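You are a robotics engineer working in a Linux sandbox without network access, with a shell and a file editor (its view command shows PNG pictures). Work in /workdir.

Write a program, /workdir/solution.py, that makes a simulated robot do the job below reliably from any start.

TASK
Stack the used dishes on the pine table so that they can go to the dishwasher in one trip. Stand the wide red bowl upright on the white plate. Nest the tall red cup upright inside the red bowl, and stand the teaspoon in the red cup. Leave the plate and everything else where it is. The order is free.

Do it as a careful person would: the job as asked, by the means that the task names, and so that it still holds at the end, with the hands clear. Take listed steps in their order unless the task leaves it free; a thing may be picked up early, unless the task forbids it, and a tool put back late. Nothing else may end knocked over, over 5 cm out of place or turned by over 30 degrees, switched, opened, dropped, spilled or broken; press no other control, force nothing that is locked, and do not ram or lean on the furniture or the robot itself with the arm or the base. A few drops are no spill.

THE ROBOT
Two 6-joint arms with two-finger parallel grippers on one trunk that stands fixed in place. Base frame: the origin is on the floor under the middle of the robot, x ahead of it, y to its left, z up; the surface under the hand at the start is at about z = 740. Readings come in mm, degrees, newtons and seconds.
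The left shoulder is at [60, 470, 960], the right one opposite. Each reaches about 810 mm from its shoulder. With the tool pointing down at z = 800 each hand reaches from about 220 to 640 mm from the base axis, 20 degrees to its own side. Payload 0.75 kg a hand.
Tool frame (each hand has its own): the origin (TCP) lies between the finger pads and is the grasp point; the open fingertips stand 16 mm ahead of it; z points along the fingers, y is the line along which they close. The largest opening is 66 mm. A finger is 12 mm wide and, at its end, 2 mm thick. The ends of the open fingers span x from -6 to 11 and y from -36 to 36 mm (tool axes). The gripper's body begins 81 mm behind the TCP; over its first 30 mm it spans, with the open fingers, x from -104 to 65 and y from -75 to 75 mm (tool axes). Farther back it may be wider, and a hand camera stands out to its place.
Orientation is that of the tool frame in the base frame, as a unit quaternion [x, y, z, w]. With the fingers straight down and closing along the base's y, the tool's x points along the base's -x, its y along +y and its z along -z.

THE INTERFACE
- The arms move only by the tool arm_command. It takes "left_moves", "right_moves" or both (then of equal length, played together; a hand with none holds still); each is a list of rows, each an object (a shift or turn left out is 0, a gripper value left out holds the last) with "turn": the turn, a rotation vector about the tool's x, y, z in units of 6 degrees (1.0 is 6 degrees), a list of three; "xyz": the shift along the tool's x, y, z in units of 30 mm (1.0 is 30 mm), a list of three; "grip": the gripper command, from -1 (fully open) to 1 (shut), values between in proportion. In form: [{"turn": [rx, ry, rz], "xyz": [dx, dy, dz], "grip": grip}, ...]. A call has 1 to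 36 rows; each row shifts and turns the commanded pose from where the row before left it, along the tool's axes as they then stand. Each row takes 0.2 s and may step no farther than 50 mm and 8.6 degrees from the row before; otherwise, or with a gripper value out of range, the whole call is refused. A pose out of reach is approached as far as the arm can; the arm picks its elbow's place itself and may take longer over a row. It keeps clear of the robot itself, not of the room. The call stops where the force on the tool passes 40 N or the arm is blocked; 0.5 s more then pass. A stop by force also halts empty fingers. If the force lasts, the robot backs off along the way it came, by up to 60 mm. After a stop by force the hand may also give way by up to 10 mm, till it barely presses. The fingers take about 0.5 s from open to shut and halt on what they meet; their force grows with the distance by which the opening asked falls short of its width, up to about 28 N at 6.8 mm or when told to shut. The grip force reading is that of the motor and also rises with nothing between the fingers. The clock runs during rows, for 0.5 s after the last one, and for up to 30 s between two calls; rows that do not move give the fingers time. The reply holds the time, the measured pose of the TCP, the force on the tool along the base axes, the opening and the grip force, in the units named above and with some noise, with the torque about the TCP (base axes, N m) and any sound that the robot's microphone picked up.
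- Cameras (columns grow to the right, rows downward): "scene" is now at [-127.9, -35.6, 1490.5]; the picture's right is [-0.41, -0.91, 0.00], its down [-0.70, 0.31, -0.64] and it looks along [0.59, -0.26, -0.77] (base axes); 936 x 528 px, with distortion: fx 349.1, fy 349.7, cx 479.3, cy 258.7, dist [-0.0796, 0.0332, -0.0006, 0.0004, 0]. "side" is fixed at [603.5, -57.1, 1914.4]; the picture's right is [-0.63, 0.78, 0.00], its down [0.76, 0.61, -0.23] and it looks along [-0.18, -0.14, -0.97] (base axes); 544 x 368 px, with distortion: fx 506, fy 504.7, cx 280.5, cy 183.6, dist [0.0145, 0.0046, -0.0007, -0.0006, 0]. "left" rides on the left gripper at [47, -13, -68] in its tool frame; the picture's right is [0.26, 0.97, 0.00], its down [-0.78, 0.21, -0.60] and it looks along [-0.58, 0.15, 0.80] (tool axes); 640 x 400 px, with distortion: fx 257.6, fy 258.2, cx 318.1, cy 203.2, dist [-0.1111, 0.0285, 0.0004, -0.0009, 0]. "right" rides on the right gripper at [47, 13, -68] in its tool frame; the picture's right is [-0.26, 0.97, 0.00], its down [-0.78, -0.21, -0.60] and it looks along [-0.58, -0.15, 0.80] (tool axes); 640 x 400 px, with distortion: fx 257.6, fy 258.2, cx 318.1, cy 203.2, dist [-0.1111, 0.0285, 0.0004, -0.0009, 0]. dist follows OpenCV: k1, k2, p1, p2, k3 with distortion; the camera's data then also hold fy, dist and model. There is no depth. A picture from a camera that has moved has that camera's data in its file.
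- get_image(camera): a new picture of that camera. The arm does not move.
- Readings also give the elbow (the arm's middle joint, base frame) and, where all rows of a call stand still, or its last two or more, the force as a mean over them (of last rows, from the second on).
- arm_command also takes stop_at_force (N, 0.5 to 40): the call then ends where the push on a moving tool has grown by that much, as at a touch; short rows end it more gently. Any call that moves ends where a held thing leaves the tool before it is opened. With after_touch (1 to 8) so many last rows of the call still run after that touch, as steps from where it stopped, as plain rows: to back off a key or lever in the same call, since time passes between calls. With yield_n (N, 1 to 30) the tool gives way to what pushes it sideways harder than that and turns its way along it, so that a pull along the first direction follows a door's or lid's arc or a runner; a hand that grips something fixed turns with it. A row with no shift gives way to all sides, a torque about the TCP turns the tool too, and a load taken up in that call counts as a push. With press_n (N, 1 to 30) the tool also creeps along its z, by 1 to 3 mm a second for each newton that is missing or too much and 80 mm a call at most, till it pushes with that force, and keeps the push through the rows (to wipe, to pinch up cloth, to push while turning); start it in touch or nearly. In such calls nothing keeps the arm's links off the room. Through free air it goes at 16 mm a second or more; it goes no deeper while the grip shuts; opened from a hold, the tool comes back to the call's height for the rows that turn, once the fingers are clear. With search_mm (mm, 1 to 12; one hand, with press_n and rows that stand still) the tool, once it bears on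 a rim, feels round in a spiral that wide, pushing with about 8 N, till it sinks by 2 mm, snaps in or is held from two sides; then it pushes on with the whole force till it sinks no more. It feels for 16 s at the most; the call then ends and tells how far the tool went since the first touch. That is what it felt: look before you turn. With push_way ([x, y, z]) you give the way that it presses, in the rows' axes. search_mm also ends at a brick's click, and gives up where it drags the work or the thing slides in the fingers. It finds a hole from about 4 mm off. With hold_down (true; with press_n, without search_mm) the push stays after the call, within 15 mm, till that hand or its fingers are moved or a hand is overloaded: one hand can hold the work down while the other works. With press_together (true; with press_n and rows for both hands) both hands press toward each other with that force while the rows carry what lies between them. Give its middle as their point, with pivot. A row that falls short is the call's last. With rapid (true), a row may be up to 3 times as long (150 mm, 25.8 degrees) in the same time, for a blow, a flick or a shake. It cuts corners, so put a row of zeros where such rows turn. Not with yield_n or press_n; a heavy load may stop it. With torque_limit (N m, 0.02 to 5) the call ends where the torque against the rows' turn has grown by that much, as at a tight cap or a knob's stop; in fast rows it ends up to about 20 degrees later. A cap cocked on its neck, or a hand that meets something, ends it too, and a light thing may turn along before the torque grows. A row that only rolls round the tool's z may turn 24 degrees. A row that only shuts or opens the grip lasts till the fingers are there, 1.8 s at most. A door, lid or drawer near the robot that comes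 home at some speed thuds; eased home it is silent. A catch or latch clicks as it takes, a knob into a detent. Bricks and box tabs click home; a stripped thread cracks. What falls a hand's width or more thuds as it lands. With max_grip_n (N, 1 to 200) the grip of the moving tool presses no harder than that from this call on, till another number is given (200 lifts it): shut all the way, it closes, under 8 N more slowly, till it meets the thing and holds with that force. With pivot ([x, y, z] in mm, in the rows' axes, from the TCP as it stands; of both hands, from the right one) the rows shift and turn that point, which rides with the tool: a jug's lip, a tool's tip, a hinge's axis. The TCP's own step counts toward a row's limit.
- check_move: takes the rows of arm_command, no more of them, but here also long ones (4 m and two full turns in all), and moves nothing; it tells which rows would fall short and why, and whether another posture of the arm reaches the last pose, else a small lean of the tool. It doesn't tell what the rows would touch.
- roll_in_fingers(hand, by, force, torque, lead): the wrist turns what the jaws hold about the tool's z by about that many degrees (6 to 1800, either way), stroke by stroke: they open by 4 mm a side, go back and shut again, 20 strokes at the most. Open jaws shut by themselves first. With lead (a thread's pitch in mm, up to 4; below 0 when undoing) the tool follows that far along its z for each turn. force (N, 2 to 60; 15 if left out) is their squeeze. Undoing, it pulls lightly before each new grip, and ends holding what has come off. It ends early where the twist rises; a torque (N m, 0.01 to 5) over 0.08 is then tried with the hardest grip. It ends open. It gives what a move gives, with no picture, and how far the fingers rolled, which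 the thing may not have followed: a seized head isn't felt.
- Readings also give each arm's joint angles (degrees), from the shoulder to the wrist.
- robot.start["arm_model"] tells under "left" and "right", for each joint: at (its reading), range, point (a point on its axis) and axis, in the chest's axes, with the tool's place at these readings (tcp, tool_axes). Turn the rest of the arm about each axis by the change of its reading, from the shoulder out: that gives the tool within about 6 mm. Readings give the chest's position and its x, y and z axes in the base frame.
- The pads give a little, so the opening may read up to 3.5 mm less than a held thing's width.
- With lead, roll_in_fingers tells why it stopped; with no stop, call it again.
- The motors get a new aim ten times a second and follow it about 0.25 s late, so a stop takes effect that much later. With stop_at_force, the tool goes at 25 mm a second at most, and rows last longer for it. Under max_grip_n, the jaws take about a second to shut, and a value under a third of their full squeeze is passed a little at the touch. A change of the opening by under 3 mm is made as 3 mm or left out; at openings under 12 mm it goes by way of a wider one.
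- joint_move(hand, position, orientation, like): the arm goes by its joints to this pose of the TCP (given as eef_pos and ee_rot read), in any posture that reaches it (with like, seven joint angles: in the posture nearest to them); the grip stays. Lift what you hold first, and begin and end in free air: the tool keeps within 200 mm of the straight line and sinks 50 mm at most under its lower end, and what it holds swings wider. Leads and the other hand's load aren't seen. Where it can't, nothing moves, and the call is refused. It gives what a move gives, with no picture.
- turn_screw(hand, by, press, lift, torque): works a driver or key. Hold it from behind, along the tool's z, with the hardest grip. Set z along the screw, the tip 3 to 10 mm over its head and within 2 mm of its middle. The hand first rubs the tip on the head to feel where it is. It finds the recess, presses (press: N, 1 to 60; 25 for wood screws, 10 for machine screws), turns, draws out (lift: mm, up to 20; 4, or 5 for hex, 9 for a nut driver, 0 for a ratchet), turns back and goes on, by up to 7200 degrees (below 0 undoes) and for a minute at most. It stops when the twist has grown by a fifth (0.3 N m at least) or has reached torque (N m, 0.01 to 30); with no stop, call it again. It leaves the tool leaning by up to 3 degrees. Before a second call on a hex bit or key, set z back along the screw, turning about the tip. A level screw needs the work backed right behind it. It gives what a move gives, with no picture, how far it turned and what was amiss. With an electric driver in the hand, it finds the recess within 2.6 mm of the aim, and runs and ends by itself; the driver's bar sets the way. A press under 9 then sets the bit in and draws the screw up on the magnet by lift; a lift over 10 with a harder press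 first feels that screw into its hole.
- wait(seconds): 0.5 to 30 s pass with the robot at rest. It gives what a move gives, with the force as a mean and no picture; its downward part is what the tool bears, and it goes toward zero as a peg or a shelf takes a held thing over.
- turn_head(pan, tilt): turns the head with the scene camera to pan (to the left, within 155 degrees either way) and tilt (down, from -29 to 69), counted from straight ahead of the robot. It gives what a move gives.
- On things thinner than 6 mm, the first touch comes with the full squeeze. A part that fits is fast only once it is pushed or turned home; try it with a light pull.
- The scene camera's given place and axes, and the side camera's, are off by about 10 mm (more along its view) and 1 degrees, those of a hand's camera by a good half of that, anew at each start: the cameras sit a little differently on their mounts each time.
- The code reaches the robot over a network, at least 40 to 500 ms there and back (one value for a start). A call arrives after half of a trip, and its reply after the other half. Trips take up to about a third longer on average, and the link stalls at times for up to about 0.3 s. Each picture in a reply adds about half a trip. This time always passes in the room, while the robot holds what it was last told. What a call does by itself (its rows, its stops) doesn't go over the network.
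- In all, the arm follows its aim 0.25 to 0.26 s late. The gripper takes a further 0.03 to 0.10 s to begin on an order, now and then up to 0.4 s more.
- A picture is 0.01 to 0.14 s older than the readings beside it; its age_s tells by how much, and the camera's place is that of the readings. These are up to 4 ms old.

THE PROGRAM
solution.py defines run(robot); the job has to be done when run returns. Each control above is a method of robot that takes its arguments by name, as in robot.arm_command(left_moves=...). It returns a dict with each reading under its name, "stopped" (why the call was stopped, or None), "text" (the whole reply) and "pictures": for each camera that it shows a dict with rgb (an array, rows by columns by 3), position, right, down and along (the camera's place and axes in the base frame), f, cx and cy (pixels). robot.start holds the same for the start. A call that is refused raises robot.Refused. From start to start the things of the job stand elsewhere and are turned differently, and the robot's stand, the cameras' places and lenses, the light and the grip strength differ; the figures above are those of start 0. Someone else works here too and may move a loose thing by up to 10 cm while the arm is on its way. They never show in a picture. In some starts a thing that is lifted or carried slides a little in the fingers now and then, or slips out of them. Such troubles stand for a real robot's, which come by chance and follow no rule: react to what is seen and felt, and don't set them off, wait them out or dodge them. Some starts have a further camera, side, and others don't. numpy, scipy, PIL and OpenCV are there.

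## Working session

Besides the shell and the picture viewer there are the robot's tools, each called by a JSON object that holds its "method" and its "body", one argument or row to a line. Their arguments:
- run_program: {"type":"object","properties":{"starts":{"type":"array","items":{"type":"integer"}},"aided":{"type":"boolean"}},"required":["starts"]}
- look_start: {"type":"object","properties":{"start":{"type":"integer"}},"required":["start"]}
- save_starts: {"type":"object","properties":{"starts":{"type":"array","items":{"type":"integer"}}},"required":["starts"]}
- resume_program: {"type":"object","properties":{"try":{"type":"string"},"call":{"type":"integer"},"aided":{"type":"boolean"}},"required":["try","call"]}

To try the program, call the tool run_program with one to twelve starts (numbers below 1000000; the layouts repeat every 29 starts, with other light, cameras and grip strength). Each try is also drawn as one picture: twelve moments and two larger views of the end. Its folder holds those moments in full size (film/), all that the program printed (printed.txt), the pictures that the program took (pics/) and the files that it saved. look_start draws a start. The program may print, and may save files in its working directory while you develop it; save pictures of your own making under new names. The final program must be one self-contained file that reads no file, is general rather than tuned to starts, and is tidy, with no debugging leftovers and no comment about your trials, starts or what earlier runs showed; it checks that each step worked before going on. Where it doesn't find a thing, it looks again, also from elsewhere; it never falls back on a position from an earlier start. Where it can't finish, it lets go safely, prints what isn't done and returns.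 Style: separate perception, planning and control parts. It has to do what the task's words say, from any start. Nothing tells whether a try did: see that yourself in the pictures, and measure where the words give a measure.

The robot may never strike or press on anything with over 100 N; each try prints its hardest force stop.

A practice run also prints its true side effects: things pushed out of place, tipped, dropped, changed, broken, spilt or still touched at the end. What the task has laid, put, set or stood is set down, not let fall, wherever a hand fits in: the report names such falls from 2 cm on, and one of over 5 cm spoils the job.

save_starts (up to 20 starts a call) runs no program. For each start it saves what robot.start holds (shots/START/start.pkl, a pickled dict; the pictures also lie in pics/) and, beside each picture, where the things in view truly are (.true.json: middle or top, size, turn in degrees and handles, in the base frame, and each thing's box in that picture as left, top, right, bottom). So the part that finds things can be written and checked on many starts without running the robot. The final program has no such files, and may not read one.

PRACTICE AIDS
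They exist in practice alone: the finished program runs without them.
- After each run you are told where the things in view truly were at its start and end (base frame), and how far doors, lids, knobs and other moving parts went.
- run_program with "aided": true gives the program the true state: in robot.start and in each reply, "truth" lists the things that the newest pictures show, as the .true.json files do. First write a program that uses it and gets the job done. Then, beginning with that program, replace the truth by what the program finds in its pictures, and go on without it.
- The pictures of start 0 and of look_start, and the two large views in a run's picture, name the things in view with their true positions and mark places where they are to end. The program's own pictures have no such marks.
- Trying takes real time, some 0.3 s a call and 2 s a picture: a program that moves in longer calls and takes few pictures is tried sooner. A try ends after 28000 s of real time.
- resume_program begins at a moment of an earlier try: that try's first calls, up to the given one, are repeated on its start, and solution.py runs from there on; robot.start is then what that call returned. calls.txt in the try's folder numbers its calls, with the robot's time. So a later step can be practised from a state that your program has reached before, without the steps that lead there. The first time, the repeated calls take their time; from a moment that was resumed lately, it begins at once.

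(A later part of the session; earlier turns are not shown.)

```bash
cd /workdir && head -c 29000 src/p2_perception.py
```

```text
# ======================================================================================
# Perception
# ======================================================================================

def ramp(value, zero, one):
    return np.clip((value - zero) / (one - zero), 0, 1).astype(np.float32)


class View:
    """A picture, its camera, and for each pixel how much it looks like each material."""

    def __init__(self, camera, picture, joints=None):
        self.camera, self.joints = camera, joints
        self.image = np.asarray(picture["rgb"], np.float32)
        self.size = np.array(self.image.shape[1::-1])
        axes = np.array([picture["right"], picture["down"], picture["along"]]).T
        self.given = shift(picture["position"]) @ spin(Rotation.from_matrix(axes).as_rotvec(degrees=True))
        self.pose = self.given
        self.focus = np.array([picture["f"], picture.get("fy", picture["f"])], float)
        self.centre = np.array([picture["cx"], picture["cy"]], float)
        self.lens = np.array(picture.get("dist", np.zeros(5)), float)
        self.maps = self._materials()
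        self.maps["robot"] = self.maps["dark"]

    def _materials(self):
        r, g, b = cv2.GaussianBlur(self.image, (0, 0), 0.7).transpose(2, 0, 1)
        pine = (r > 50) & (g > 0.5 * r) & (g < 0.78 * r) & (b < 0.5 * r)
        level = 110.0
        if pine.sum() > 2000:  # the table top sets the white balance and the exposure
            g = g * 0.65 / np.median(g[pine] / r[pine])
            b = b * 0.34 / np.median(b[pine] / r[pine])
            level = np.median(r[pine])
        green, blue, light = (g + 3) / (r + 4), b / (r + 4), r / level
        pink = ramp((g - b) / np.maximum(r - b, 1), 0.22, 0.1) * ramp(green, 0.75, 0.6) * ramp(light, 0.7, 1)
        red = np.maximum(ramp(green, 0.56, 0.36), pink) * ramp(r - g, 6, 14)
        return {
            "red": red,
            "tone": np.dstack([np.log(light + 0.1), 2.5 * np.minimum(blue, 1), ramp(blue, 0.4, 0.7) * (1 - red)]).astype(np.float32),
            "white": ramp(b / level, 0.55, 1.05) * ramp(blue, 0.6, 0.75) * (1 - red),
            "dark": ramp(light, 0.8, 0.6) * ramp(green, 0.5, 0.6) * ramp(blue, 0.45, 0.6) * ramp(g - np.maximum(r, b), 16, 8),
            "wood": ramp(green, 0.46, 0.54) * ramp(green, 0.9, 0.82) * ramp(blue, 0.7, 0.55) * (1 - red),
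        }

    @property
    def eye(self):
        return self.pose[:3, 3]

    def project(self, points):
        return self.pixels((points - self.eye) @ self.pose[:3, :3])

    def pixels(self, points):
        """Pixels of points in the camera's frame; what lies behind it lands far outside."""
        depth = np.maximum(points[..., 2], 1e-3)
        x, y = np.clip(points[..., 0] / depth, -3, 3), np.clip(points[..., 1] / depth, -3, 3)
        k1, k2, p1, p2, k3 = self.lens
        r2 = np.minimum(x * x + y * y, 4)
        gain = 1 + r2 * (k1 + r2 * (k2 + r2 * k3))
        bent = np.stack([x * gain + 2 * p1 * x * y + p2 * (r2 + 2 * x * x),
                         y * gain + p1 * (r2 + 2 * y * y) + 2 * p2 * x * y], -1)
        return bent * self.focus + self.centre

    def onto_plane(self, pixels, height):
        """Where the rays through the pixels meet a level plane."""
        matrix = np.array([[self.focus[0], 0, self.centre[0]], [0, self.focus[1], self.centre[1]], [0, 0, 1]])
        flat = cv2.undistortPoints(np.asarray(pixels, float).reshape(-1, 1, 2), matrix, self.lens)[:, 0]
        rays = np.c_[flat, np.ones(len(flat))] @ self.pose[:3, :3].T
        return self.eye + rays * ((height - self.eye[2]) / np.minimum(rays[:, 2:], -1e-3))

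    def shows(self, pixels, border=3):
        return ((pixels > border) & (pixels < self.size - 1 - border)).all(-1)

    def mark_robot(self, balls, solids=()):
        """Note which pixels the robot may cover, given as balls and as the corners of convex solids."""
        mask = np.zeros(self.image.shape[:2], np.uint8)
        depths = (balls[:, :3] - self.eye) @ self.pose[:3, 2]
        for pixel, depth, radius in zip(self.project(balls[:, :3]), depths, balls[:, 3]):
            if depth > 1.5 * radius:
                cv2.circle(mask, tuple(pixel.astype(int)), int(self.focus[0] * radius / depth), 1, -1)
        for corners in solids:
            cv2.fillConvexPoly(mask, cv2.convexHull(self.project(corners).astype(np.int32)), 1)
        self.maps["robot"] = np.maximum(self.maps["dark"], cv2.dilate(mask, np.ones((5, 5))))

    def silhouette(self, dish, grow=0):
        """Mask of the pixels that a dish covers."""
        mask = np.zeros(self.image.shape[:2], np.uint8)
        rings = [self.project(carry(dish.pose, circle(r + grow, z, 32)))
                 for z, r in zip(dish.shape.heights, dish.shape.radii)]
        for pair in zip(rings, rings[1:]):
            cv2.fillConvexPoly(mask, cv2.convexHull(np.round(np.concatenate(pair)).astype(np.int32)), 1)
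        return mask


def sample(layer, pixels):
    """Bilinear look-up at pixels of any shape; zero outside the picture."""
    flat = pixels.reshape(-1, 2).astype(np.float32)
    padded = np.zeros((-(-max(len(flat), 1) // 1024) * 1024, 2), np.float32)
    padded[:len(flat)] = flat
    values = cv2.remap(layer, padded.reshape(-1, 1024, 2), None, cv2.INTER_LINEAR)
    return values.reshape((len(padded),) + layer.shape[2:])[:len(flat)].reshape(pixels.shape[:-1] + layer.shape[2:])


def climb(score, start, steps, rounds=3):
    """Maximise score(rows of parameters) on ever finer grids round the start."""
    best, steps = np.array(start, float), np.array(steps, float)
    offsets = grid(*[span(2, 1)] * len(best))
    offsets = offsets[np.argsort(np.abs(offsets).sum(1), kind="stable")]
    for _ in range(rounds):
        trials = best + offsets * steps
        scores = score(trials)
        best, steps = trials[np.argmax(scores)], steps / 2
    return best, scores.max()


def find_mount(view, tool, opening):
    """How far a hand camera sits from its given place, in its own axes, judged by the fingertips."""
    parts = np.linspace(0.1, 0.9, 12)[:, None]
    points, tangents = [], []
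    for sign, k in product((1, -1), (0, 1, 3)):
        a, b = (FINGER_OUTLINE[k:k + 2] + opening / 2 * Y) * [1, sign, 1]
        points.append(a + parts * (b - a))
        tangents.append(0 * parts + 0.1 * sign * unit(b - a))
    points, tangents = np.concatenate(points), np.concatenate(tangents)
    seen, ahead = (carry(inverse(view.given) @ tool, p) for p in (points, points + tangents))
    normals = unit(view.pixels(ahead) - view.pixels(seen))[:, ::-1] * [1, -1]

    def contrast(blur):
        shade = np.log(cv2.GaussianBlur(view.image[..., 0], (0, 0), blur) + 10)

        def score(shifts):
            pixels = view.pixels(seen - shifts[:, None])
            outer, inner = (sample(shade, pixels + sign * 1.5 * blur * normals) for sign in (1, -1))
            return np.tanh((outer - inner) / 0.8).mean(-1)
        return score

    shifts = grid(span(14, 2), span(14, 2), span(22, 2))
    return climb(contrast(1.0), shifts[np.argmax(contrast(2.2)(shifts))], [1, 1, 1], 4)


# ---- Dishes: a coarse search by colour, then a fit of their outlines -----------------

def hidden(shape, eye, points, hollow=False):
    """Which points a dish hides from the eye, all in the dish's frame."""
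    way = points[:, None] + unit(eye - points)[:, None] * (1.5 + 260 * np.linspace(0, 1, 40) ** 2)[:, None]
    level = (way[..., 2] > 0) & (way[..., 2] < shape.height)
    outside = np.hypot(way[..., 0], way[..., 1]) - shape.radius(way[..., 2])
    within = (level & (outside < -0.7)).any(1)
    return within & (level & (outside > -WALL)).any(1) if hollow else within


def outline(shape, eye):
    """Points on a dish's outline and inner floor edge, their tangents, and which are of the floor."""
    points = [circle(shape.rim, shape.height, 90)]
    if shape.colour == "white":
        return points[0], np.cross(Z, points[0]), np.zeros(90, bool)
    points.append(circle(shape.radii[0], 0, 44))
    tangents = [np.cross(Z, ring) for ring in points]
    z = np.arange(2.0, shape.height - 1, 4)
    cosine = (shape.radius(z) + shape.slope(z) * (eye[2] - z)) / max(np.hypot(*eye[:2]), 1e-3)
    z, cosine = z[np.abs(cosine) < 0.97], cosine[np.abs(cosine) < 0.97]
    for sign in (-1, 1):
        a = np.arctan2(eye[1], eye[0]) + sign * np.arccos(cosine)
        points.append(np.c_[shape.radius(z) * np.cos(a), shape.radius(z) * np.sin(a), z])
        tangents.append(np.c_[shape.slope(z) * np.cos(a), shape.slope(z) * np.sin(a), np.ones(len(z))])
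    points, tangents = np.concatenate(points), np.concatenate(tangents)
    keep = ~hidden(shape, eye, points)
    for behind in (8, 25, 90):  # an edge in front of the same dish has too little contrast
        keep &= ~hidden(shape, eye, points + behind * unit(points - eye))
    floor = circle(shape.floor_radius, shape.floor_height, 44)
    floor = floor[~hidden(shape, eye, floor, hollow=True)]
    return (np.r_[points[keep], floor], np.r_[tangents[keep], np.cross(Z, floor)],
            np.arange(keep.sum() + len(floor)) >= keep.sum())


@dataclass
class Edges:
    """Outline points of a dish, with the edge pixels and normals that were found for them."""

    points: np.ndarray
    pixels: np.ndarray
    normals: np.ndarray
    expected: int  # how many outline points were in clear view


def find_edges(view, dish, others, reach):
    """Look for a dish's edges up to reach pixels to both sides of where they should be.

    Most are steps in colour. The floor's edge, and edges in front of a dish of the same colour,
    are only steps in brightness, and are looked for once the dish is nearly in place.
    """
    points, tangents, floor = outline(dish.shape, dish.local(view.eye))
    world = carry(dish.pose, points)
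    twins = np.zeros(view.image.shape[:2], np.float32)
    keep = view.shows(view.project(world))
    for other in others:
        if other.shape is not PLATE:
            keep &= ~hidden(other.shape, other.local(view.eye), other.local(world), hollow=True)
        if other.shape.colour == dish.shape.colour:
            twins = np.maximum(twins, view.silhouette(other, 2))
    faint = floor | (sample(twins, view.project(world)) > 0.5)
    keep &= ~faint | (reach < 4)
    points, tangents, floor, faint = points[keep], tangents[keep], floor[keep], faint[keep]
    pixels = view.project(world[keep])
    along = unit(view.project(carry(dish.pose, points + 0.1 * unit(tangents))) - pixels)
    normals = along[:, ::-1] * [1, -1]
    outward = view.project(carry(dish.pose, points * [1.01, 1.01, 1])) - pixels
    normals *= np.sign(np.sum(normals * outward, 1))[:, None]

    offsets = span(reach + 2.5, 0.5)
    line = pixels[:, None] + normals[:, None] * offsets[:, None]
    colours, member, dark = (sample(layer, line) for layer in
                             (view.image, view.maps[dish.shape.colour], view.maps["dark"]))
    shade = np.log(colours[..., 0] + 8)
    brighter = np.tanh((shade[:, 8:-2] - shade[:, 2:-8]) / 0.4)
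    step = np.select([floor[:, None], faint[:, None]],
                     [brighter, np.abs(brighter) * member[:, 10:] * member[:, :-10]], member[:, :-10] - member[:, 10:])
    best = np.argmax(step - 0.2 * np.abs(offsets[5:-5]) / reach, 1)
    rows, window = np.arange(len(points))[:, None], best[:, None] + np.arange(11)
    near = colours[rows, window]
    profile = np.einsum("ijk,ik->ij", near, near[:, -2:].mean(1) - near[:, :2].mean(1))
    weights = np.maximum(np.diff(profile), 0) ** 2
    offset = offsets[best + 5] + weights @ span(2.25, 0.5) / (weights.sum(1) + 1e-9)
    found = pixels + normals * offset[:, None]
    good = (step[rows[:, 0], best] > 0.5) & view.shows(found)
    good &= faint | (dark[rows, window].max(1) < 0.5) & (sample(twins, found) < 0.5)
    clear = ~faint & (sample(view.maps["robot"], line).max(1) < 0.5)
    return Edges(points[good], found[good], normals[good], int(np.sum(good | clear)))


def evidence(view, shape, others, blur=0.0):
    """Per pixel: 1 where it has the dish's colour, 0 where something may hide it, else -1."""
    layer = 2 * view.maps[shape.colour] - 1
    layer = np.where(layer < 0, layer * (1 - view.maps["robot"]), layer)
    if shape is PLATE:
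        layer *= 1 - view.maps["red"]
    for other in others:
        if other.shape.colour == shape.colour:
            layer *= 1 - view.silhouette(other, 2)
    return cv2.GaussianBlur(layer, (0, 0), blur) if blur else layer


def likeness(view, layer, shape, poses):
    """How well a dish in each of the poses agrees with the evidence; 1 is a full match."""
    def mean(values, points, judge=lambda v: v):
        seen = carry(inverse(view.pose) @ poses, points)
        return judge(sample(values, view.pixels(seen))).mean(-1)

    def strict(v):
        return np.where(v < 0, 2.5 * v, v)

    if shape is not PLATE:
        return mean(layer, shape.skin(0.93), strict)
    face = np.r_[circle(0.93 * shape.rim, shape.height, 32), circle(0.6 * shape.rim, shape.floor_height, 12)]
    halo = circle(1.15 * shape.rim, shape.height, 32)
    return np.minimum(mean(layer, face, strict), 2 * mean(view.maps["wood"], halo)) \
        - 0.5 * mean(view.maps["white"], halo)


class Rig:
    """Estimates where the hands and the cameras truly are, from pictures of the dishes.

    The state holds the scene camera's twist, and for each arm its joint offsets, the shift
    of its base and the twist of its camera on the mount. It is refined with every good look.
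    """

    ARM_SPREAD = [1, 0.8, 1, 2.5, 2.5, 4] + [4] * 3 + [0.6] * 3 + [7] * 3
    SPREAD = np.array([1.2] * 3 + [14] * 3 + ARM_SPREAD * 2)
    VIEW_SPREAD = {"scene": [0.05] * 3 + [0.7] * 3, "left": [0.3] * 3 + [1.5] * 3, "right": [0.3] * 3 + [1.5] * 3}

    def __init__(self, kinematics):
        self.kinematics = kinematics
        self.state = np.zeros(len(self.SPREAD))
        self.information = np.diag(1 / self.SPREAD**2)

    @staticmethod
    def _slots(side):
        first = 6 + 15 * SIDES.index(side)
        return slice(first, first + 6), slice(first + 6, first + 9), slice(first + 9, first + 15)

    def hand_pose(self, side, joints):
        offsets, base, _ = self._slots(side)
        return shift(self.state[base]) @ self.kinematics[side].forward(joints + self.state[offsets])

    def joints_for(self, side, pose):
        offsets, base, _ = self._slots(side)
        return self.kinematics[side].solve(shift(-self.state[base]) @ pose) - self.state[offsets]

    def learn_mount(self, side, displacement):
        """Take in a direct measurement of a hand camera's shift, given in the camera's axes."""
        rows = np.zeros((3, len(self.state)))
        rows[:, self._slots(side)[2]] = np.c_[[[0, 1.6, 0], [-1.6, 0, 0], [0, 0, 0]], np.eye(3)]
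        self.information = self.information + rows.T @ rows
        self.state = self.state + np.linalg.solve(self.information, rows.T @ (displacement - rows @ self.state))

    def place(self, view, state=None):
        """Set a view's camera pose. Returns how its twist depends on the state."""
        state = self.state if state is None else state
        pose, slopes, mount = view.given, np.zeros((6, len(state))), slice(0, 6)
        if view.camera in SIDES:
            arm = self.kinematics[view.camera]
            offsets, base, mount = self._slots(view.camera)
            pose = shift(state[base]) @ arm.forward(view.joints + state[offsets]) \
                @ inverse(arm.forward(view.joints)) @ pose
            slopes[:, offsets] = arm.twists(view.joints + state[offsets], pose[:3, 3])
            slopes[3:, base] = np.eye(3)
        view.pose = pose @ shift(state[mount][3:]) @ spin(state[mount][:3])
        slopes[:, mount] = np.kron(np.eye(2), pose[:3, :3])
        return slopes

    def aim(self, view, dishes):
        """The turn of a not yet calibrated camera that brings the dishes onto their colours."""
        self.place(view)
        layers = [evidence(view, dish.shape, [], 2.0) for dish in dishes]

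        def score(turns):
            back = shift(view.eye) @ spin(-turns) @ shift(-view.eye)
            return sum(likeness(view, layer, dish.shape, back @ dish.pose) for dish, layer in zip(dishes, layers))

        turns = grid(*[span(12, 2)] * 3)
        return climb(score, turns[np.argmax(score(turns) - 0.01 * np.linalg.norm(turns, axis=1))], [1] * 3, 2)[0]

    def fit(self, views, dishes, learn=False, turns=None, reaches=(9, 5, 3, 2, 2)):
        """Fit cameras and dishes to the outlines in all views at once.

        Returns the dishes and, for each, the count of outline points that match and the
        count of those that should.
        """
        known = len(self.state)
        first_dish = known + 6 * len(views)
        spread = np.concatenate([self.VIEW_SPREAD[view.camera] for view in views]
                                + [np.array(dish.doubt)[[2, 2, 2, 0, 0, 1]] for dish in dishes])
        prior = np.diag(np.r_[np.zeros(known), 1 / spread**2])
        prior[:known, :known] = self.information
        mean = np.r_[self.state, np.zeros(len(spread))]
        guess = mean.copy()
        for i, view_turn in enumerate(turns or []):
            guess[known + 6 * i:known + 6 * i + 3] = view_turn

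        def arrange():
            slopes = []
            for i, view in enumerate(views):
                own = slice(known + 6 * i, known + 6 * i + 6)
                slopes.append(np.zeros((6, len(guess))))
                slopes[i][:, :known], slopes[i][:, own] = self.place(view, guess[:known]), np.eye(6)
                view.pose = twist_about(view.eye, guess[own]) @ view.pose
            return slopes, [replace(dish, pose=twist_about(dish.foot, twist) @ dish.pose)
                            for dish, twist in zip(dishes, guess[first_dish:].reshape(-1, 6))]

        slopes, fitted = arrange()
        for reach in reaches:
            matches = {(i, j): find_edges(view, dish, fitted[:j] + fitted[j + 1:], reach)
                       for (i, view), (j, dish) in product(enumerate(views), enumerate(fitted))}
            for _ in range(3):
                normal, pull = prior.copy(), prior @ (mean - guess)
                counts = np.zeros((len(dishes), 2))
                for (i, j), edges in matches.items():
                    world = carry(fitted[j].pose, edges.points)
                    pixels = views[i].project(world)
                    error = np.sum((pixels - edges.pixels) * edges.normals, 1)
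                    gain = np.stack([np.sum((views[i].project(world + 0.1 * axis) - pixels) * edges.normals, 1)
                                     for axis in (X, Y, Z)], 1) / 0.1
                    rows = -np.c_[np.radians(np.cross(world - views[i].eye, gain)), gain] @ slopes[i]
                    rows[:, first_dish + 6 * j:first_dish + 6 * j + 6] = \
                        np.c_[np.radians(np.cross(world - fitted[j].foot, gain)), gain]
                    noise = np.hypot(0.15 * reach, 0.4 * np.linalg.norm(gain, axis=1))
                    weight = 0.25 / (noise**2 + error**2 / 4)
                    normal += rows.T @ (rows * weight[:, None])
                    pull -= rows.T @ (error * weight)
                    counts[j] += np.sum(np.abs(error) < 3 * noise), edges.expected
                guess = guess + np.linalg.solve(normal, pull)
                slopes, fitted = arrange()

        surprise = (guess - mean) @ prior @ (guess - mean)
        if learn and counts[:, 0].sum() > 0.75 * counts[:, 1].sum() and surprise < 60:
            self.state = guess[:known]
            self.information = np.linalg.inv(np.linalg.inv(normal)[:known, :known])
        return fitted, counts


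def agreement(views, shape, others, poses):
    """The likeness of a dish in each of the poses, summed over the views."""
    return sum(likeness(view, evidence(view, shape, others), shape, poses) for view in views)


def guess_dish(views, shape, found, last):
    """The likeliest place of a dish: where it was, on its support, or anywhere on the table."""
    poses = shift(grid(np.arange(200, 900, 10), span(650, 10), [TABLE_Z]))
    bonus = np.zeros(len(poses))
    support = found.get(SUPPORT.get(shape))
    if support is not None:
        apart = np.linalg.norm(poses[:, :3, 3] - support.foot, axis=1) > support.shape.rim + shape.radii[0] - 10
        seats = shift(support.foot + grid(span(30, 6), span(30, 6), [SEAT[shape]]))
        poses, bonus = np.r_[poses[apart], seats], np.r_[bonus[apart], np.full(len(seats), 0.05)]
    if last is not None:
        poses, bonus = np.r_[poses, [last.pose]], np.r_[bonus, 0.35]
    scores = agreement(views, shape, list(found.values()), poses) + bonus
    best = poses[np.argmax(scores)]
    if scores.max() < 0.3:
        return None
    return Dish(shape, best) if best[2, 3] < TABLE_Z + 2 else Dish(shape, best, (30, 5, 5))


def tumbled_guesses(views, shape, others):
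    """A few likely poses of a dish that may lean or lie in any way."""
    layers = [evidence(view, shape, others) for view in views]

    def poses(rows):
        """From the place of the middle and the turn about x and y."""
        return shift(rows[:, :3]) @ spin(np.c_[rows[:, 3:], 0 * rows[:, 0]]) @ shift(-shape.height / 2 * Z)

    def score(rows):
        trials = poses(rows)
        sunk = np.maximum(TABLE_Z - carry(trials, shape.skin())[..., 2].min(1), 0)
        return sum(likeness(view, layer, shape, trials) for view, layer in zip(views, layers)) - 0.02 * sunk

    middles = grid(np.arange(200, 900, 16), span(650, 16), TABLE_Z + np.arange(35, 260, 16))
    red = sum(sample(evidence(view, shape, [], 2.0), view.project(middles)) for view in views)
    middles = middles[np.argsort(-red)[:min(np.sum(red > max(0.6 * red.max(), 0.5)), 700)]]
    if not len(middles):
        return []
    tilts = grid(span(110, 22), span(110, 22))
    trials = [np.c_[middles, np.tile(tilt, (len(middles), 1))] for tilt in tilts[np.linalg.norm(tilts, axis=1) < 115]]
    rows = np.array([rows[np.argmax(score(rows))] for rows in trials])
    guesses = []
    for row in rows[np.argsort(-score(rows))]:
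        if len(guesses) < 4 and all(angle_between(poses(row[None])[0, :3, 2], guess.pose[:3, 2]) > 40 for guess in guesses):
            guesses.append(Dish(shape, poses(climb(score, row, [6, 6, 6, 7, 7], 2)[0][None])[0], (15, 15, 15)))
    return guesses


def confirmed(rig, views, guesses, learn):
    """The guessed dishes whose outlines fit, by their shapes, each with its share of matching points."""
    fitted, counts = rig.fit(views, guesses, learn) if guesses else ([], [])
    return {dish.shape: (dish, matched / expected) for dish, (matched, expected) in zip(fitted, counts)
            if matched > max(0.6 * expected, 15)}


def find_dishes(rig, views, last, held=None, needed=()):
    """The dishes that the views show, given where they were and which one is in a hand.

    A needed dish that is in none of the usual poses is also looked for in any other.
    """
    found = {held.shape: held} if held else {}
    for shape in (PLATE, BOWL, CUP):
        if shape not in found:
            dish = guess_dish(views, shape, found, last.get(shape))
            if dish is not None:
                found[shape] = dish
    found = {shape: dish for shape, (dish, _) in confirmed(rig, views, list(found.values()), True).items()}
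    for shape in (BOWL, CUP):
        if shape in needed and shape not in found:
            others = list(found.values())
            fits = [confirmed(rig, views, others + [guess], False).get(shape) for guess in tumbled_guesses(views, shape, others)]
            if any(fits):
                found[shape] = max(filter(None, fits), key=lambda fit: fit[1])[0]
    return {shape: dish if held and shape is held.shape else replace(dish, pose=shift(dish.foot) @ upright_to(dish.pose[:3, 2]))
            for shape, dish in found.items()}


# ---- The table and the other things on it --------------------------------------------

FLOOR_PLAN = grid(np.arange(170, 1000, 10), span(800, 10), [TABLE_Z]).reshape(83, -1, 3)


def witnesses(views, points, dishes):
    """For each point: how many views show bare wood behind it, and how many something unknown."""
    votes = np.zeros((2,) + points.shape[:-1])
    for view in views:
        known = np.max([view.maps["robot"], view.maps["red"]] + [view.silhouette(dish, 8) for dish in dishes], 0)
        pixels = view.project(points)
        wood = sample(view.maps["wood"], pixels) > 0.5
        votes += wood, ~wood & (sample(known, pixels) < 0.3) & view.shows(pixels)
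    return votes


def find_table(wood, unknown):
    """For each cell of the floor plan, how far it lies inside the table's edge."""
    bare = cv2.morphologyEx(((wood >= 3) & (wood > 2 * unknown)).astype(np.uint8), cv2.MORPH_OPEN, np.ones((5, 5)))
    outlines, _ = cv2.findContours(bare, cv2.RETR_EXTERNAL, cv2.CHAIN_APPROX_SIMPLE)
    if not outlines:
        raise Trouble("the table is not in view")
    table = cv2.fillConvexPoly(0 * bare, cv2.convexHull(max(outlines, key=cv2.contourArea)), 1)
    return 10 * cv2.distanceTransform(np.pad(table, 1), cv2.DIST_L2, 5)[1:-1, 1:-1]


def find_clutter(views, table, dishes):
    """Points that fill the other things on the table: what two views show and none sees through."""
    cells = FLOOR_PLAN + np.arange(20, 121, 10)[:, None, None, None] * Z
    wood, unknown = witnesses(views, cells, dishes)
    filled = ((wood == 0) & (unknown >= 2) & (table > 0)).astype(np.uint8)
    filled = np.array([cv2.morphologyEx(level, cv2.MORPH_OPEN, np.ones((3, 3))) for level in filled])
    filled[2:] = np.cumprod(filled[2:], 0)  # nothing floats
    return cKDTree(cells[filled > 0]) if filled.any() else None


# ---- The spoon: a thin grey thing that differs from what lies to both sides of it ---

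def spoon_likeness(view, poses, margin, grey=True):
    """How well a spoon in each of the poses agrees with a view; margin (mm) is the slack allowed."""
    x = np.r_[2:96:6, 99:140:5]
    half, z = resample(SPOON[:, 1:], SPOON[:, 0], x).T
    seen = inverse(view.pose) @ poses
    centres = carry(seen, np.c_[x, 0 * x, z])
    pixels = view.pixels(centres)
    along = unit(pixels[..., -1:, :] - pixels[..., :1, :])
    across = along[..., ::-1] * [1, -1]
    scale = view.focus[0] / np.maximum(centres[..., 2:], 1)
    width = np.abs(np.sum((view.pixels(carry(seen, np.c_[x, half, z])) - pixels) * across, -1, keepdims=True))
    width = np.maximum(width, 0.3 * half[:, None] * scale)
    slack = margin * scale + 1.5
    outer = [sample(view.maps["tone"], pixels + sign * (width + slack) * across) for sign in (-1, 1)]
    inner = [sample(view.maps["tone"], pixels + sign * 0.6 * width * across) for sign in (-1, 1)]

    def differs(a, b):
        return (a[..., 2] if grey else 1) * np.tanh(np.linalg.norm(a[..., :2] - b[..., :2], axis=-1))

    score = sum(np.minimum(differs(a, outer[0]), differs(a, outer[1])) for a in inner) / 2
    ends = sum(differs(inner[0][..., k, :], sample(view.maps["tone"], pixels[..., k, :]
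                                                   + sign * (slack + 2 * scale)[..., k, :] * along[..., 0, :]))
               for k, sign in ((0, -1), (-1, 1)))
    return (np.sum(score * view.shows(pixels, 6), -1) + 1.5 * ends) / (len(x) + 3)


def lying_spoon(rows):
    """Poses of a spoon on the table, from the place of its middle and its heading."""
    rows = np.asarray(rows, float)
    return shift(rows * [1, 1, 0] + TABLE_Z * Z) @ turn(Z, rows[..., 2]) @ shift(-SPOON_MIDDLE)


def refine_spoon(views, pose, reach=8.0):
    """The best pose of a spoon that lies on the table near the given one, and its likeness."""
    start = np.r_[carry(pose, SPOON_MIDDLE[None])[0, :2], np.degrees(np.arctan2(pose[1, 0], pose[0, 0]))]
    for margin, step, rounds in ((3.0, reach / 2, 2), (1.0, 1.0, 2)):
        start, score = climb(lambda rows: sum(spoon_likeness(view, lying_spoon(rows), margin) for view in views),
                             start, [step] * 3, rounds)
    return lying_spoon(start), score


def find_spoon(views, table, refuted=()):
    """The pose of the spoon on the table and its likeness, trying every grey spot as its bowl."""
    cells = cv2.resize(FLOOR_PLAN, None, fx=2.5, fy=2.5) + 10 * Z
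    inside = cv2.resize(cv2.dilate(table, np.ones((5, 5))), None, fx=2.5, fy=2.5) > 0
    spots = []
    for view in views:
        pixels = view.project(cells)
        grey, wood = sample(view.maps["tone"], pixels)[..., 2], sample(view.maps["wood"], pixels)
        spot = cv2.GaussianBlur(grey, (0, 0), 2) - cv2.GaussianBlur(grey, (0, 0), 6)
        spot *= (spot == cv2.dilate(spot, np.ones((9, 9)))) & (cv2.blur(wood, (25, 25)) > 0.3) & inside
        spots += list(cells.reshape(-1, 3)[np.argsort(-spot, axis=None)[:10]])
    poses = (shift(np.array(spots))[:, None] @ turn(Z, np.arange(0, 360, 3.0)) @ shift([-118, 0, -10])).reshape(-1, 4, 4)
    for pose in refuted:
        poses = poses[np.linalg.norm(carry(poses, spoon_points()) - carry(pose, spoon_points()), axis=
```

```bash
cd /workdir && tail -c +28800 src/p2_perception.py
```

```text
urn(Z, np.arange(0, 360, 3.0)) @ shift([-118, 0, -10])).reshape(-1, 4, 4)
    for pose in refuted:
        poses = poses[np.linalg.norm(carry(poses, spoon_points()) - carry(pose, spoon_points()), axis=-1).max(-1) > 25]
    scores = [spoon_likeness(view, poses, 5.0) for view in views]
    return max((refine_spoon(views, poses[np.argmax(score)]) for score in (*scores, sum(scores))), key=lambda found: found[1])


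def find_held_spoon(views, tool, grip):
    """How the tool holds the spoon, which may have swung, slid and rolled since it had the grip."""
    hold = carry(grip, PINCH[None])[0, 0]
    heading = spin(rotvec_of(inverse(grip)))

    def held(rows, roll):
        swing, yaw, slide, sideways, deeper = rows.T
        return shift(PINCH + np.c_[0 * swing, sideways, -deeper]) @ turn(Y, swing) @ heading @ turn(Z, yaw) \
            @ turn(X, roll) @ shift(-np.c_[hold + slide, 0 * slide, np.interp(hold + slide, SPOON[:, 0], SPOON[:, 2])])

    def score(rows, roll, margin):
        return sum(spoon_likeness(view, tool @ held(rows, roll), margin) for view in views) \
            - np.abs(rows) @ [0.002, 0.005, 0.005, 0.01, 0.005] - 0.02 * np.maximum(rows[:, 2], 0)

    best = grip, 0.0
    trials = grid(span(60, 2), span(14, 2), [-10, -5, 0], [0], [0, 4])
    for roll in (0, 90, 180, 270):
        start = trials[np.argmax(score(trials, roll, 4.0))]
        row, value = climb(lambda rows: score(rows, roll, 2.0), start, [1, 1, 2, 1, 1], 2)
        best = max(best, (inverse(held(row[None], roll)[0]), value), key=lambda found: found[1])
    return best


def spoon_within(view, cup):
    """The likeliest pose of a spoon that leans in the cup, where it mirrors the red, and its likeness."""
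    def leaning(rows, roll):
        heading, offset, swerve, slant = rows.T
        return cup.pose @ turn(Z, heading) @ shift(CUP.floor_height * Z - offset[:, None] * X) @ turn(Z, swerve) \
            @ turn(Y, 90 + slant) @ turn(X, roll) @ shift(-SPOON_TIP)

    best = None, 0.0
    trials = grid(np.arange(0, 360, 5), [8, 15, 22], span(20, 10), [14, 17, 20, 23])
    for roll in range(0, 360, 45):
        start = trials[np.argmax(spoon_likeness(view, leaning(trials, roll), 3.0, grey=False))]
        row, score = climb(lambda rows: spoon_likeness(view, leaning(rows, roll), 1.5, grey=False), start, [2, 2, 3, 1], 2)
        best = max(best, (leaning(row[None], roll)[0], score), key=lambda found: found[1])
    return best
```

```bash
cd /workdir && cat src/p3_planning.py
```

```text
# ======================================================================================
# Planning
# ======================================================================================

OPENING = {BOWL: 44.0, CUP: 36.0}
GRIP_DEPTH = {BOWL: 10.0, CUP: 10.0}  # how far the TCP goes below the rim
SPOON_OPENING, SPOON_RELEASE = 26.0, 16.0
SPOON_HOVER = 160.0  # how far above its place in the cup the spoon is checked
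APPROACH = 60.0  # how far from a grasp the hand stops to look


def rim_grips(shape, most):
    """Tool poses, in a dish's frame, that pinch its rim at +x, and how far each leans along the rim."""
    height = shape.height - GRIP_DEPTH[shape]
    wall = shift([shape.radius(height) - WALL / 2, 0, height]) @ turn(Y, 180 + np.degrees(np.arctan(shape.slope(height))))
    flip, lean = grid([-90, 90], span(most, 15)).T
    return wall @ turn(Z, flip) @ turn(Y, lean) @ shift(-PAD_X * X), np.abs(lean)


def rim_way(shape, grip):
    """The direction, in a dish's frame, in which the hand slides off the rim."""
    up_the_wall = unit(unit(grip[..., :3, 3] * [1, 1, 0]) * shape.slope(shape.height - GRIP_DEPTH[shape]) + Z)
    return unit(up_the_wall - grip[..., :3, 2])


def spoon_grips(hold, leans, rolls=(0,)):
    """Tool poses, in the spoon's frame, that straddle the handle with a fingertip on the table.

    The pads meet at hold from the handle's end; the tool leans along the handle and rolls round it.
    """
    flip, lean, roll = grid([0, 180], leans, rolls).T
    tool = shift([hold, 0, np.interp(hold, SPOON[:, 0], SPOON[:, 2])]) @ turn(X, roll) @ turn(Y, 180 - lean) \
        @ turn(Z, flip) @ shift([-PAD_X, 0, -FINGER[0, 0]])
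    lowest = carry(tool, finger_points(SPOON_OPENING))[..., 2].min(1)
    return turn(X, roll) @ shift((lowest / -np.cos(np.radians(roll)))[:, None] * Z) @ turn(X, -roll) @ tool


END_GRIPS = spoon_grips(18.0, (30, 35, 40, 45))  # from these the spoon can be lowered into the cup
MIDDLE_GRIPS = spoon_grips(72.0, span(45, 7.5), span(24, 8))  # these only move it on the table


def spoon_in_cup(grip):
    """The pose, in the cup's frame, at which a spoon that hangs plumb is best let go, and how far it then falls."""
    along = unit(SPOON_TIP - carry(grip, PINCH[None])[0])
    across = unit(np.cross(along, grip[:3, 2] + 0.01 * grip[:3, 0]))
    at_tip = shift(SPOON_TIP)
    at_tip[:3, :3] = np.c_[along, across, np.cross(along, across)]
    offset, fall = grid(span(8, 2), np.arange(8, 41, 2)).T
    poses = shift(np.c_[offset, 0 * fall, CUP.floor_height + fall]) @ turn(Y, 90) @ inverse(at_tip)
    spoon = carry(poses, spoon_points())
    wall = CUP.radius(spoon[..., 2]) - WALL - np.hypot(spoon[..., 0], spoon[..., 1])
    hand = CUP.distance(carry(poses @ grip, finger_points(SPOON_RELEASE, 1.5)))
    room = np.minimum(wall.min(-1) - 2, hand.min(-1))
    best = np.argmax(np.minimum(room, 4) * 20 + 0.3 * room - fall)
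    return poses[best], fall[best]


@dataclass
class Transfer:
    """How one hand takes a thing and sets it down. Tool poses are in the thing's frame."""

    side: str
    grip: np.ndarray
    standoff: np.ndarray
    goal: np.ndarray  # the thing's pose at the end
    sweep: np.ndarray  # joint angles that the arm passes on the way
    merit: float


class Planner:
    """Finds grasps, viewpoints and routes that the arms can reach and that touch nothing."""

    EASY_LOW, EASY_HIGH = np.array([-170, -98, 36, -168, 10, -168]), np.array([170, 64, 150, 168, 120, 168])

    def __init__(self, rig):
        self.rig = rig

    def ease(self, joints):
        """By how many degrees joint angles keep within the range where the arm moves well."""
        return np.nan_to_num(np.minimum(joints - self.EASY_LOW, self.EASY_HIGH - joints).min(-1), nan=-99)

    def hull(self, side, joints):
        """Balls that cover an arm with its hand."""
        balls = np.r_[HAND_BALLS, [[0, y, z, 24] for y in (-36, 0, 36) for z in (-5, -45)]]
        hand = as_balls(carry(self.rig.hand_pose(side, joints), balls[:, :3]), balls[:, 3])
        return np.concatenate([hand, self.rig.kinematics[side].links(joints)], -2)

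    def apart(self, side, joints, other_joints):
        """Least distance from an arm to the other one in any of its postures."""
        other = self.hull(other_side(side), np.atleast_2d(other_joints)).reshape(-1, 4)
        balls = np.nan_to_num(self.hull(side, joints))
        distance, nearest = cKDTree(other[:, :3]).query(balls[..., :3])
        return (distance - balls[..., 3] - other[nearest, 3]).min(-1)

    def room(self, side, joints, scene, opening=None, load=None):
        """Clearance of an arm from the table and the scene, with its fingers and load if given."""
        balls = HAND_BALLS if opening is None else np.r_[HAND_BALLS, as_balls(finger_points(opening))]
        balls = balls if load is None else np.r_[balls, as_balls(load)]
        balls = np.concatenate([as_balls(carry(self.rig.hand_pose(side, joints), balls[:, :3]), balls[:, 3]),
                                self.rig.kinematics[side].links(joints)[..., 3:, :]], -2)
        return np.nan_to_num(np.minimum(scene.clearance(balls), (balls[..., 2] - balls[..., 3]).min(-1) - TABLE_Z))

    def merit(self, side, poses, scene, opening, held=None):
        """How good it is to work at each pose of the tool; below zero it is not possible.

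        The fingers may touch the dish that is given as held, or without one the table, but nothing else.
        """
        joints = self.rig.joints_for(side, poses)
        merit = np.minimum(self.ease(joints), 25)
        fit = merit > 0
        points = carry(poses[fit], finger_points(opening))
        fingers = scene.without(held).clearance(as_balls(points))
        if held is not None:
            fingers = np.minimum(fingers, points[..., 2].min(-1) - TABLE_Z)
        merit[fit] = np.minimum(merit[fit], np.minimum(self.room(side, joints[fit], scene) - 8, 2 * (fingers - 3)))
        return merit

    def route(self, side, poses, scene, opening, load=None, other_joints=None, margin=35):
        """Joint angles along the poses, raised where something is in the way; None if there is no way."""
        lifts = np.arange(0, 301, 20.0)
        joints = self.rig.joints_for(side, shift(lifts[:, None, None] * Z) @ poses)
        room = self.room(side, joints, scene, opening, load)
        if other_joints is not None:
            room = np.minimum(room, self.apart(side, joints, other_joints))
        ease = self.ease(joints)
        free = (ease > min(ease[0, 0], 0) - 5) & (room >= margin)
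        if not free.any(0).all():
            return None
        covered = np.r_[0, np.cumsum(np.linalg.norm(np.diff(poses[:, :2, 3], axis=0), axis=1))]
        needed = lifts[np.argmax(free, 0)]
        levels = np.ceil((needed - 0.7 * np.abs(covered[:, None] - covered)).max(1) / 20).astype(int)
        columns = np.arange(len(poses))
        if not free[levels, columns].all():
            return None
        path = np.r_[joints[:levels[0], 0], joints[levels, columns], joints[:levels[-1], -1][::-1]]
        return path if np.abs(np.diff(path, axis=0)).max() < 25 else None

    def travel(self, side, start, end, scene, opening, other_joints=None, load=None):
        """A way from one posture to another, for an empty hand or for one that holds the spoon."""
        for margin, vias in product((35, 15, 3), ([], [self.home(side)])):
            corners = np.array([start, *vias, end])
            joints = resample(corners, np.linspace(0, 1, len(corners)), np.linspace(0, 1, 41))
            path = self.route(side, self.rig.hand_pose(side, joints), scene, opening, load, other_joints, margin)
            if path is not None:
                return path
        return None

    def carry_route(self, side, start, end, grip, load, scene, other_joints=None):
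        """A low way from one pose of a held thing to another; load holds its points."""
        poses = blend(start, end, np.linspace(0, 1, 31)) @ grip
        return self.route(side, poses, scene, 0, carry(inverse(grip), load), other_joints, margin=22)

    # ---- Looking ---------------------------------------------------------------------

    def looking_at(self, side, target, heading, tilt, roll, distance):
        """Joint angles that put the target in the camera's clear view, just over the fingertips."""
        sign = 1 if side == "right" else -1
        sight = [47, 13 * sign, -68] + np.asarray(distance)[..., None] * unit(np.array([-0.3, -0.12 * sign, 0.95]))
        return self.rig.joints_for(side, shift(target) @ turn(Z, heading) @ turn(Y, 180 - np.asarray(tilt))
                                   @ turn(Z, roll) @ shift(-sight))

    def home(self, side):
        """A posture beside the work, from which the hand's camera sees the table."""
        sign = 1 if side == "right" else -1
        return self.rig.kinematics[side].solve(shift([320, -430 * sign, 1090]) @ turn(Z, 80 * sign) @ turn(Y, 160))

    def viewpoints(self, side, target, distances, scene, other_joints, tilts=(0, 15, 30, 45, 60), rolls=span(60, 30)):
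        """Free postures from which a hand's camera sees the target, and where it then is."""
        joints = self.looking_at(side, target, *grid(np.arange(0, 360, 20), tilts, rolls, distances).T)
        joints = joints[self.ease(joints) > 10]
        joints = joints[self.room(side, joints, scene, FULL_OPENING) > 55]
        joints = joints[self.apart(side, joints, other_joints) > 60]
        return joints, carry(self.rig.hand_pose(side, joints), np.array([[47, 0, -68]]))[:, 0]

    def unblocked(self, side, joints, eyes, target):
        """How far an arm keeps from the lines of sight to the target; joints or eyes may be many."""
        hull = self.hull(side, joints)[..., None, :]
        sight = eyes[..., None, None, :] + np.linspace(0, 0.9, 20)[:, None] * (target - eyes)[..., None, None, :]
        return (np.linalg.norm(sight - hull[..., :3], axis=-1) - hull[..., 3]).min((-1, -2))

    def lookout(self, side, joints, target, sweep, scene, head, spots):
        """A posture that shows the target from the side, clear of the other arm's sweep and of the head's view."""
        options, eyes = self.viewpoints(side, target, (320, 400, 480, 560), scene, sweep, tilts=(30, 45, 60))
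        if not len(options):
            return self.home(side)
        score = (np.minimum(self.unblocked(other_side(side), sweep[-1], eyes, target), 50)
                 + 0.4 * sum(np.minimum(self.unblocked(side, options, head, spot), 60) for spot in spots)
                 - np.abs(60 - angle_between(eyes - target, Z)) - 0.08 * np.linalg.norm(eyes - target, axis=1)
                 - 0.05 * np.abs(options - joints).sum(1))
        return options[np.argmax(score)]

    def new_viewpoint(self, side, target, used, scene, other_joints):
        """A posture that shows the target and is as unlike the used ones as can be."""
        options, _ = self.viewpoints(side, target, (380, 460), scene, other_joints)
        options = options[(np.abs(options[:, 3]) < 70) & (np.abs(options[:, 5]) < 110)
                          & (self.rig.hand_pose(side, options)[:, 2, 3] > TABLE_Z + 240)]
        if not len(options):
            return self.home(side)
        novelty = np.linalg.norm((options[:, None] - np.array(used)) * [1, 1, 1, 0.7, 1, 0.3], axis=-1).min(1)
        return options[np.argmax(novelty)]

    def views_into(self, cup, scene):
        """For each hand that has one, the posture that best shows the inside of the cup; best first."""
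        mouth = cup.foot + CUP.height * Z
        found = []
        for side in SIDES:
            options, eyes = self.viewpoints(side, mouth, (160, 190, 220), scene, self.home(other_side(side)),
                                            tilts=np.arange(0, 46, 7.5), rolls=span(180, 20))
            cost = angle_between(eyes - mouth, Z) + 0.03 * np.abs(options - self.home(side)).sum(1)
            if len(options):
                found.append((cost.min(), side, options[np.argmin(cost)]))
        return [(side, joints) for _, side, joints in sorted(found, key=lambda option: option[0])]

    # ---- Dishes ----------------------------------------------------------------------

    def dish_transfer(self, dish, goals, scene):
        """The best way for one hand to take a dish by its rim and stand it at one of the goals, if any."""
        grips, leans = rim_grips(dish.shape, 45 if dish.tilt < 40 else 60)
        standoffs = shift(APPROACH * rim_way(dish.shape, grips)) @ grips
        spins = turn(Z, np.arange(0, 360, 15.0))
        starts = dish.pose @ spins
        ends = (shift(np.atleast_2d(goals))[:, None] @ spins).reshape(-1, 4, 4)
        swing = np.degrees(np.arccos(np.clip((np.einsum("aij,bij->ab", starts[:, :3, :3], ends[:, :3, :3]) - 1) / 2, -1, 1)))
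        uphill = np.clip(starts[:, 2, 0] / 0.3, -1, 1)  # in a leaning dish, what it holds lies on the low side
        rest = scene.without(dish.shape)

        def merits(side, poses, scene):
            return np.min([self.merit(side, poses[:, None] @ tool, scene, OPENING[dish.shape], dish.shape)
                           for tool in (grips, standoffs)], 0)

        options = []
        for side in SIDES:
            table = np.minimum(merits(side, starts, scene)[:, None], merits(side, ends, rest)[None])
            score = np.where(table > 0, table - 0.04 * swing[..., None] - 0.2 * leans + 12 * uphill[:, None, None], -99)
            options += [(score.flat[k], side, *np.unravel_index(k, score.shape))
                        for k in np.argsort(-score, axis=None)[:12] if score.flat[k] > -99]
        for score, side, a, b, g in sorted(options, reverse=True):
            sweep = self.carry_route(side, starts[a], ends[b], grips[g], dish.shape.skin(), rest)
            if sweep is not None:
                return Transfer(side, spins[a] @ grips[g], spins[a] @ standoffs[g], ends[b] @ inverse(spins[a]), sweep, score)
        return None

    def dish_landing(self, side, shape, grip, goals, scene, aim):
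        """The best upright pose at one of the goals for a held dish, with the tool near its aim."""
        ends = (shift(np.atleast_2d(goals))[:, None] @ turn(Z, np.arange(0, 360, 5.0))).reshape(-1, 4, 4)
        merit = self.merit(side, ends @ grip, scene, OPENING[shape], shape)
        change = inverse(aim) @ ends @ grip
        effort = 0.03 * np.linalg.norm(change[:, :3, 3], axis=1) + 0.1 * np.linalg.norm(rotvec_of(change), axis=1)
        if merit.max() <= 0:
            raise Trouble(f"the {side} hand cannot set the {shape.name} down there")
        return ends[np.argmax(np.where(merit > 0, np.minimum(merit, 8) - effort, -np.inf))]

    def free_spots(self, shape, scene, count):
        """Places on the table where a dish can stand, first those that both hands reach best."""
        spots = scene.spots[scene.clearance(as_balls(carry(shift(scene.spots), shape.skin()))) > 40]
        return spots[np.argsort(np.linalg.norm(spots[:, :2] - [420, 0], axis=1))[:count]]

    # ---- The spoon -------------------------------------------------------------------

    def table_merit(self, side, poses, scene):
        """The merit of tool poses with the fingertips on the table, and of the way down to them."""
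        return np.minimum(*(self.merit(side, shift(height * Z) @ poses, scene, SPOON_OPENING) for height in (0, 45)))

    def cup_merit(self, side, grip, scene):
        """Poses at which the spoon may be let go in the cup, and their merits."""
        inside, fall = spoon_in_cup(grip)
        goals = scene.dishes[CUP].pose @ turn(Z, np.arange(0, 360, 10.0)) @ inside
        merit = np.min([self.merit(side, shift(height * Z) @ goals @ grip, scene, SPOON_RELEASE, CUP)
                        for height in (0, 80, SPOON_HOVER)], 0)
        return goals, np.where(merit > 0, np.minimum(merit, 15) - 0.7 * fall, -99)

    def _first_free(self, options, scene, hover):
        """The best of the options (merit, side, grip, goal) for which the spoon can be carried."""
        for merit, side, grip, goal in sorted(options, key=lambda option: -option[0])[:20]:
            start, above, end = self.rig.joints_for(side, np.array([scene.spoon, shift(hover * Z) @ goal, goal]) @ grip)
            sweep = self.travel(side, start, above, scene, SPOON_RELEASE, load=carry(inverse(grip), spoon_points()))
            if sweep is not None:
                return Transfer(side, grip, shift(45 * Z) @ grip, goal, np.r_[sweep, [end]], merit)
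        return None

    def _swing(self, side, start, ends):
        joints = self.rig.joints_for(side, np.r_[[start], ends])
        return np.nan_to_num(np.abs(joints[1:] - joints[0]).sum(1))

    def spoon_transfer(self, scene):
        """The best way for one hand to take the spoon from the table into the cup."""
        options = []
        for side in SIDES:
            for grip, pick in zip(END_GRIPS, self.table_merit(side, scene.spoon @ END_GRIPS, scene)):
                if pick > 2:
                    goals, merits = self.cup_merit(side, grip, scene)
                    scores = min(pick, 15) + merits - 0.02 * self._swing(side, scene.spoon @ grip, goals @ grip)
                    options += [(scores[k], side, grip, goals[k]) for k in np.argsort(-scores)[:3] if merits[k] > -99]
        return self._first_free(options, scene, SPOON_HOVER)

    def spoon_landing(self, side, grip, goals, merits, start):
        """The best of the goals for a spoon that is already in the hand."""
        if merits.max() <= -99:
            raise Trouble(f"the {side} hand cannot set the spoon down there")
        return goals[np.argmax(np.where(merits > -99, merits - 0.4 * self._swing(side, start, goals @ grip), -np.inf))]

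    def spoon_spots(self, scene):
        """Poses in which the spoon can lie free on the table."""
        goals = lying_spoon(np.concatenate([np.c_[scene.spots[:, :2], np.full(len(scene.spots), heading)]
                                            for heading in range(0, 360, 20)]))
        return goals[scene.clearance(as_balls(carry(goals, spoon_points()))) > 35]

    def spoon_relocation(self, scene):
        """A way to lay the spoon elsewhere, so that it can then be taken into the cup."""
        goals = self.spoon_spots(scene)
        onward = np.full(len(goals), -99.0)
        for side, grip in product(SIDES, END_GRIPS):
            pick = self.table_merit(side, goals @ grip, scene)
            onward = np.maximum(onward, np.where(pick > 8, np.minimum(pick, 18) + self.cup_merit(side, grip, scene)[1].max(), -99))
        goals, onward = goals[onward > -50], onward[onward > -50]
        options = []
        for side in SIDES:
            rolls = np.abs(90 - angle_between(MIDDLE_GRIPS[:, :3, 1], Z))
            picks = self.table_merit(side, scene.spoon @ MIDDLE_GRIPS, scene)
            picks = np.where(picks > 0, np.minimum(picks, 15) - 0.6 * rolls - 0.1 * angle_between(MIDDLE_GRIPS[:, :3, 2], -Z), -99)
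            for g in [g for g in np.argsort(-picks)[:4] if picks[g] > -99]:
                grip = MIDDLE_GRIPS[g]
                merits = self.table_merit(side, goals @ grip, scene)
                scores = picks[g] + np.minimum(merits, 15) + onward - 0.02 * self._swing(side, scene.spoon @ grip, goals @ grip)
                options += [(scores[k], side, grip, goals[k]) for k in np.argsort(-scores)[:5] if merits[k] > 0]
        return self._first_free(options, scene, 45)
```

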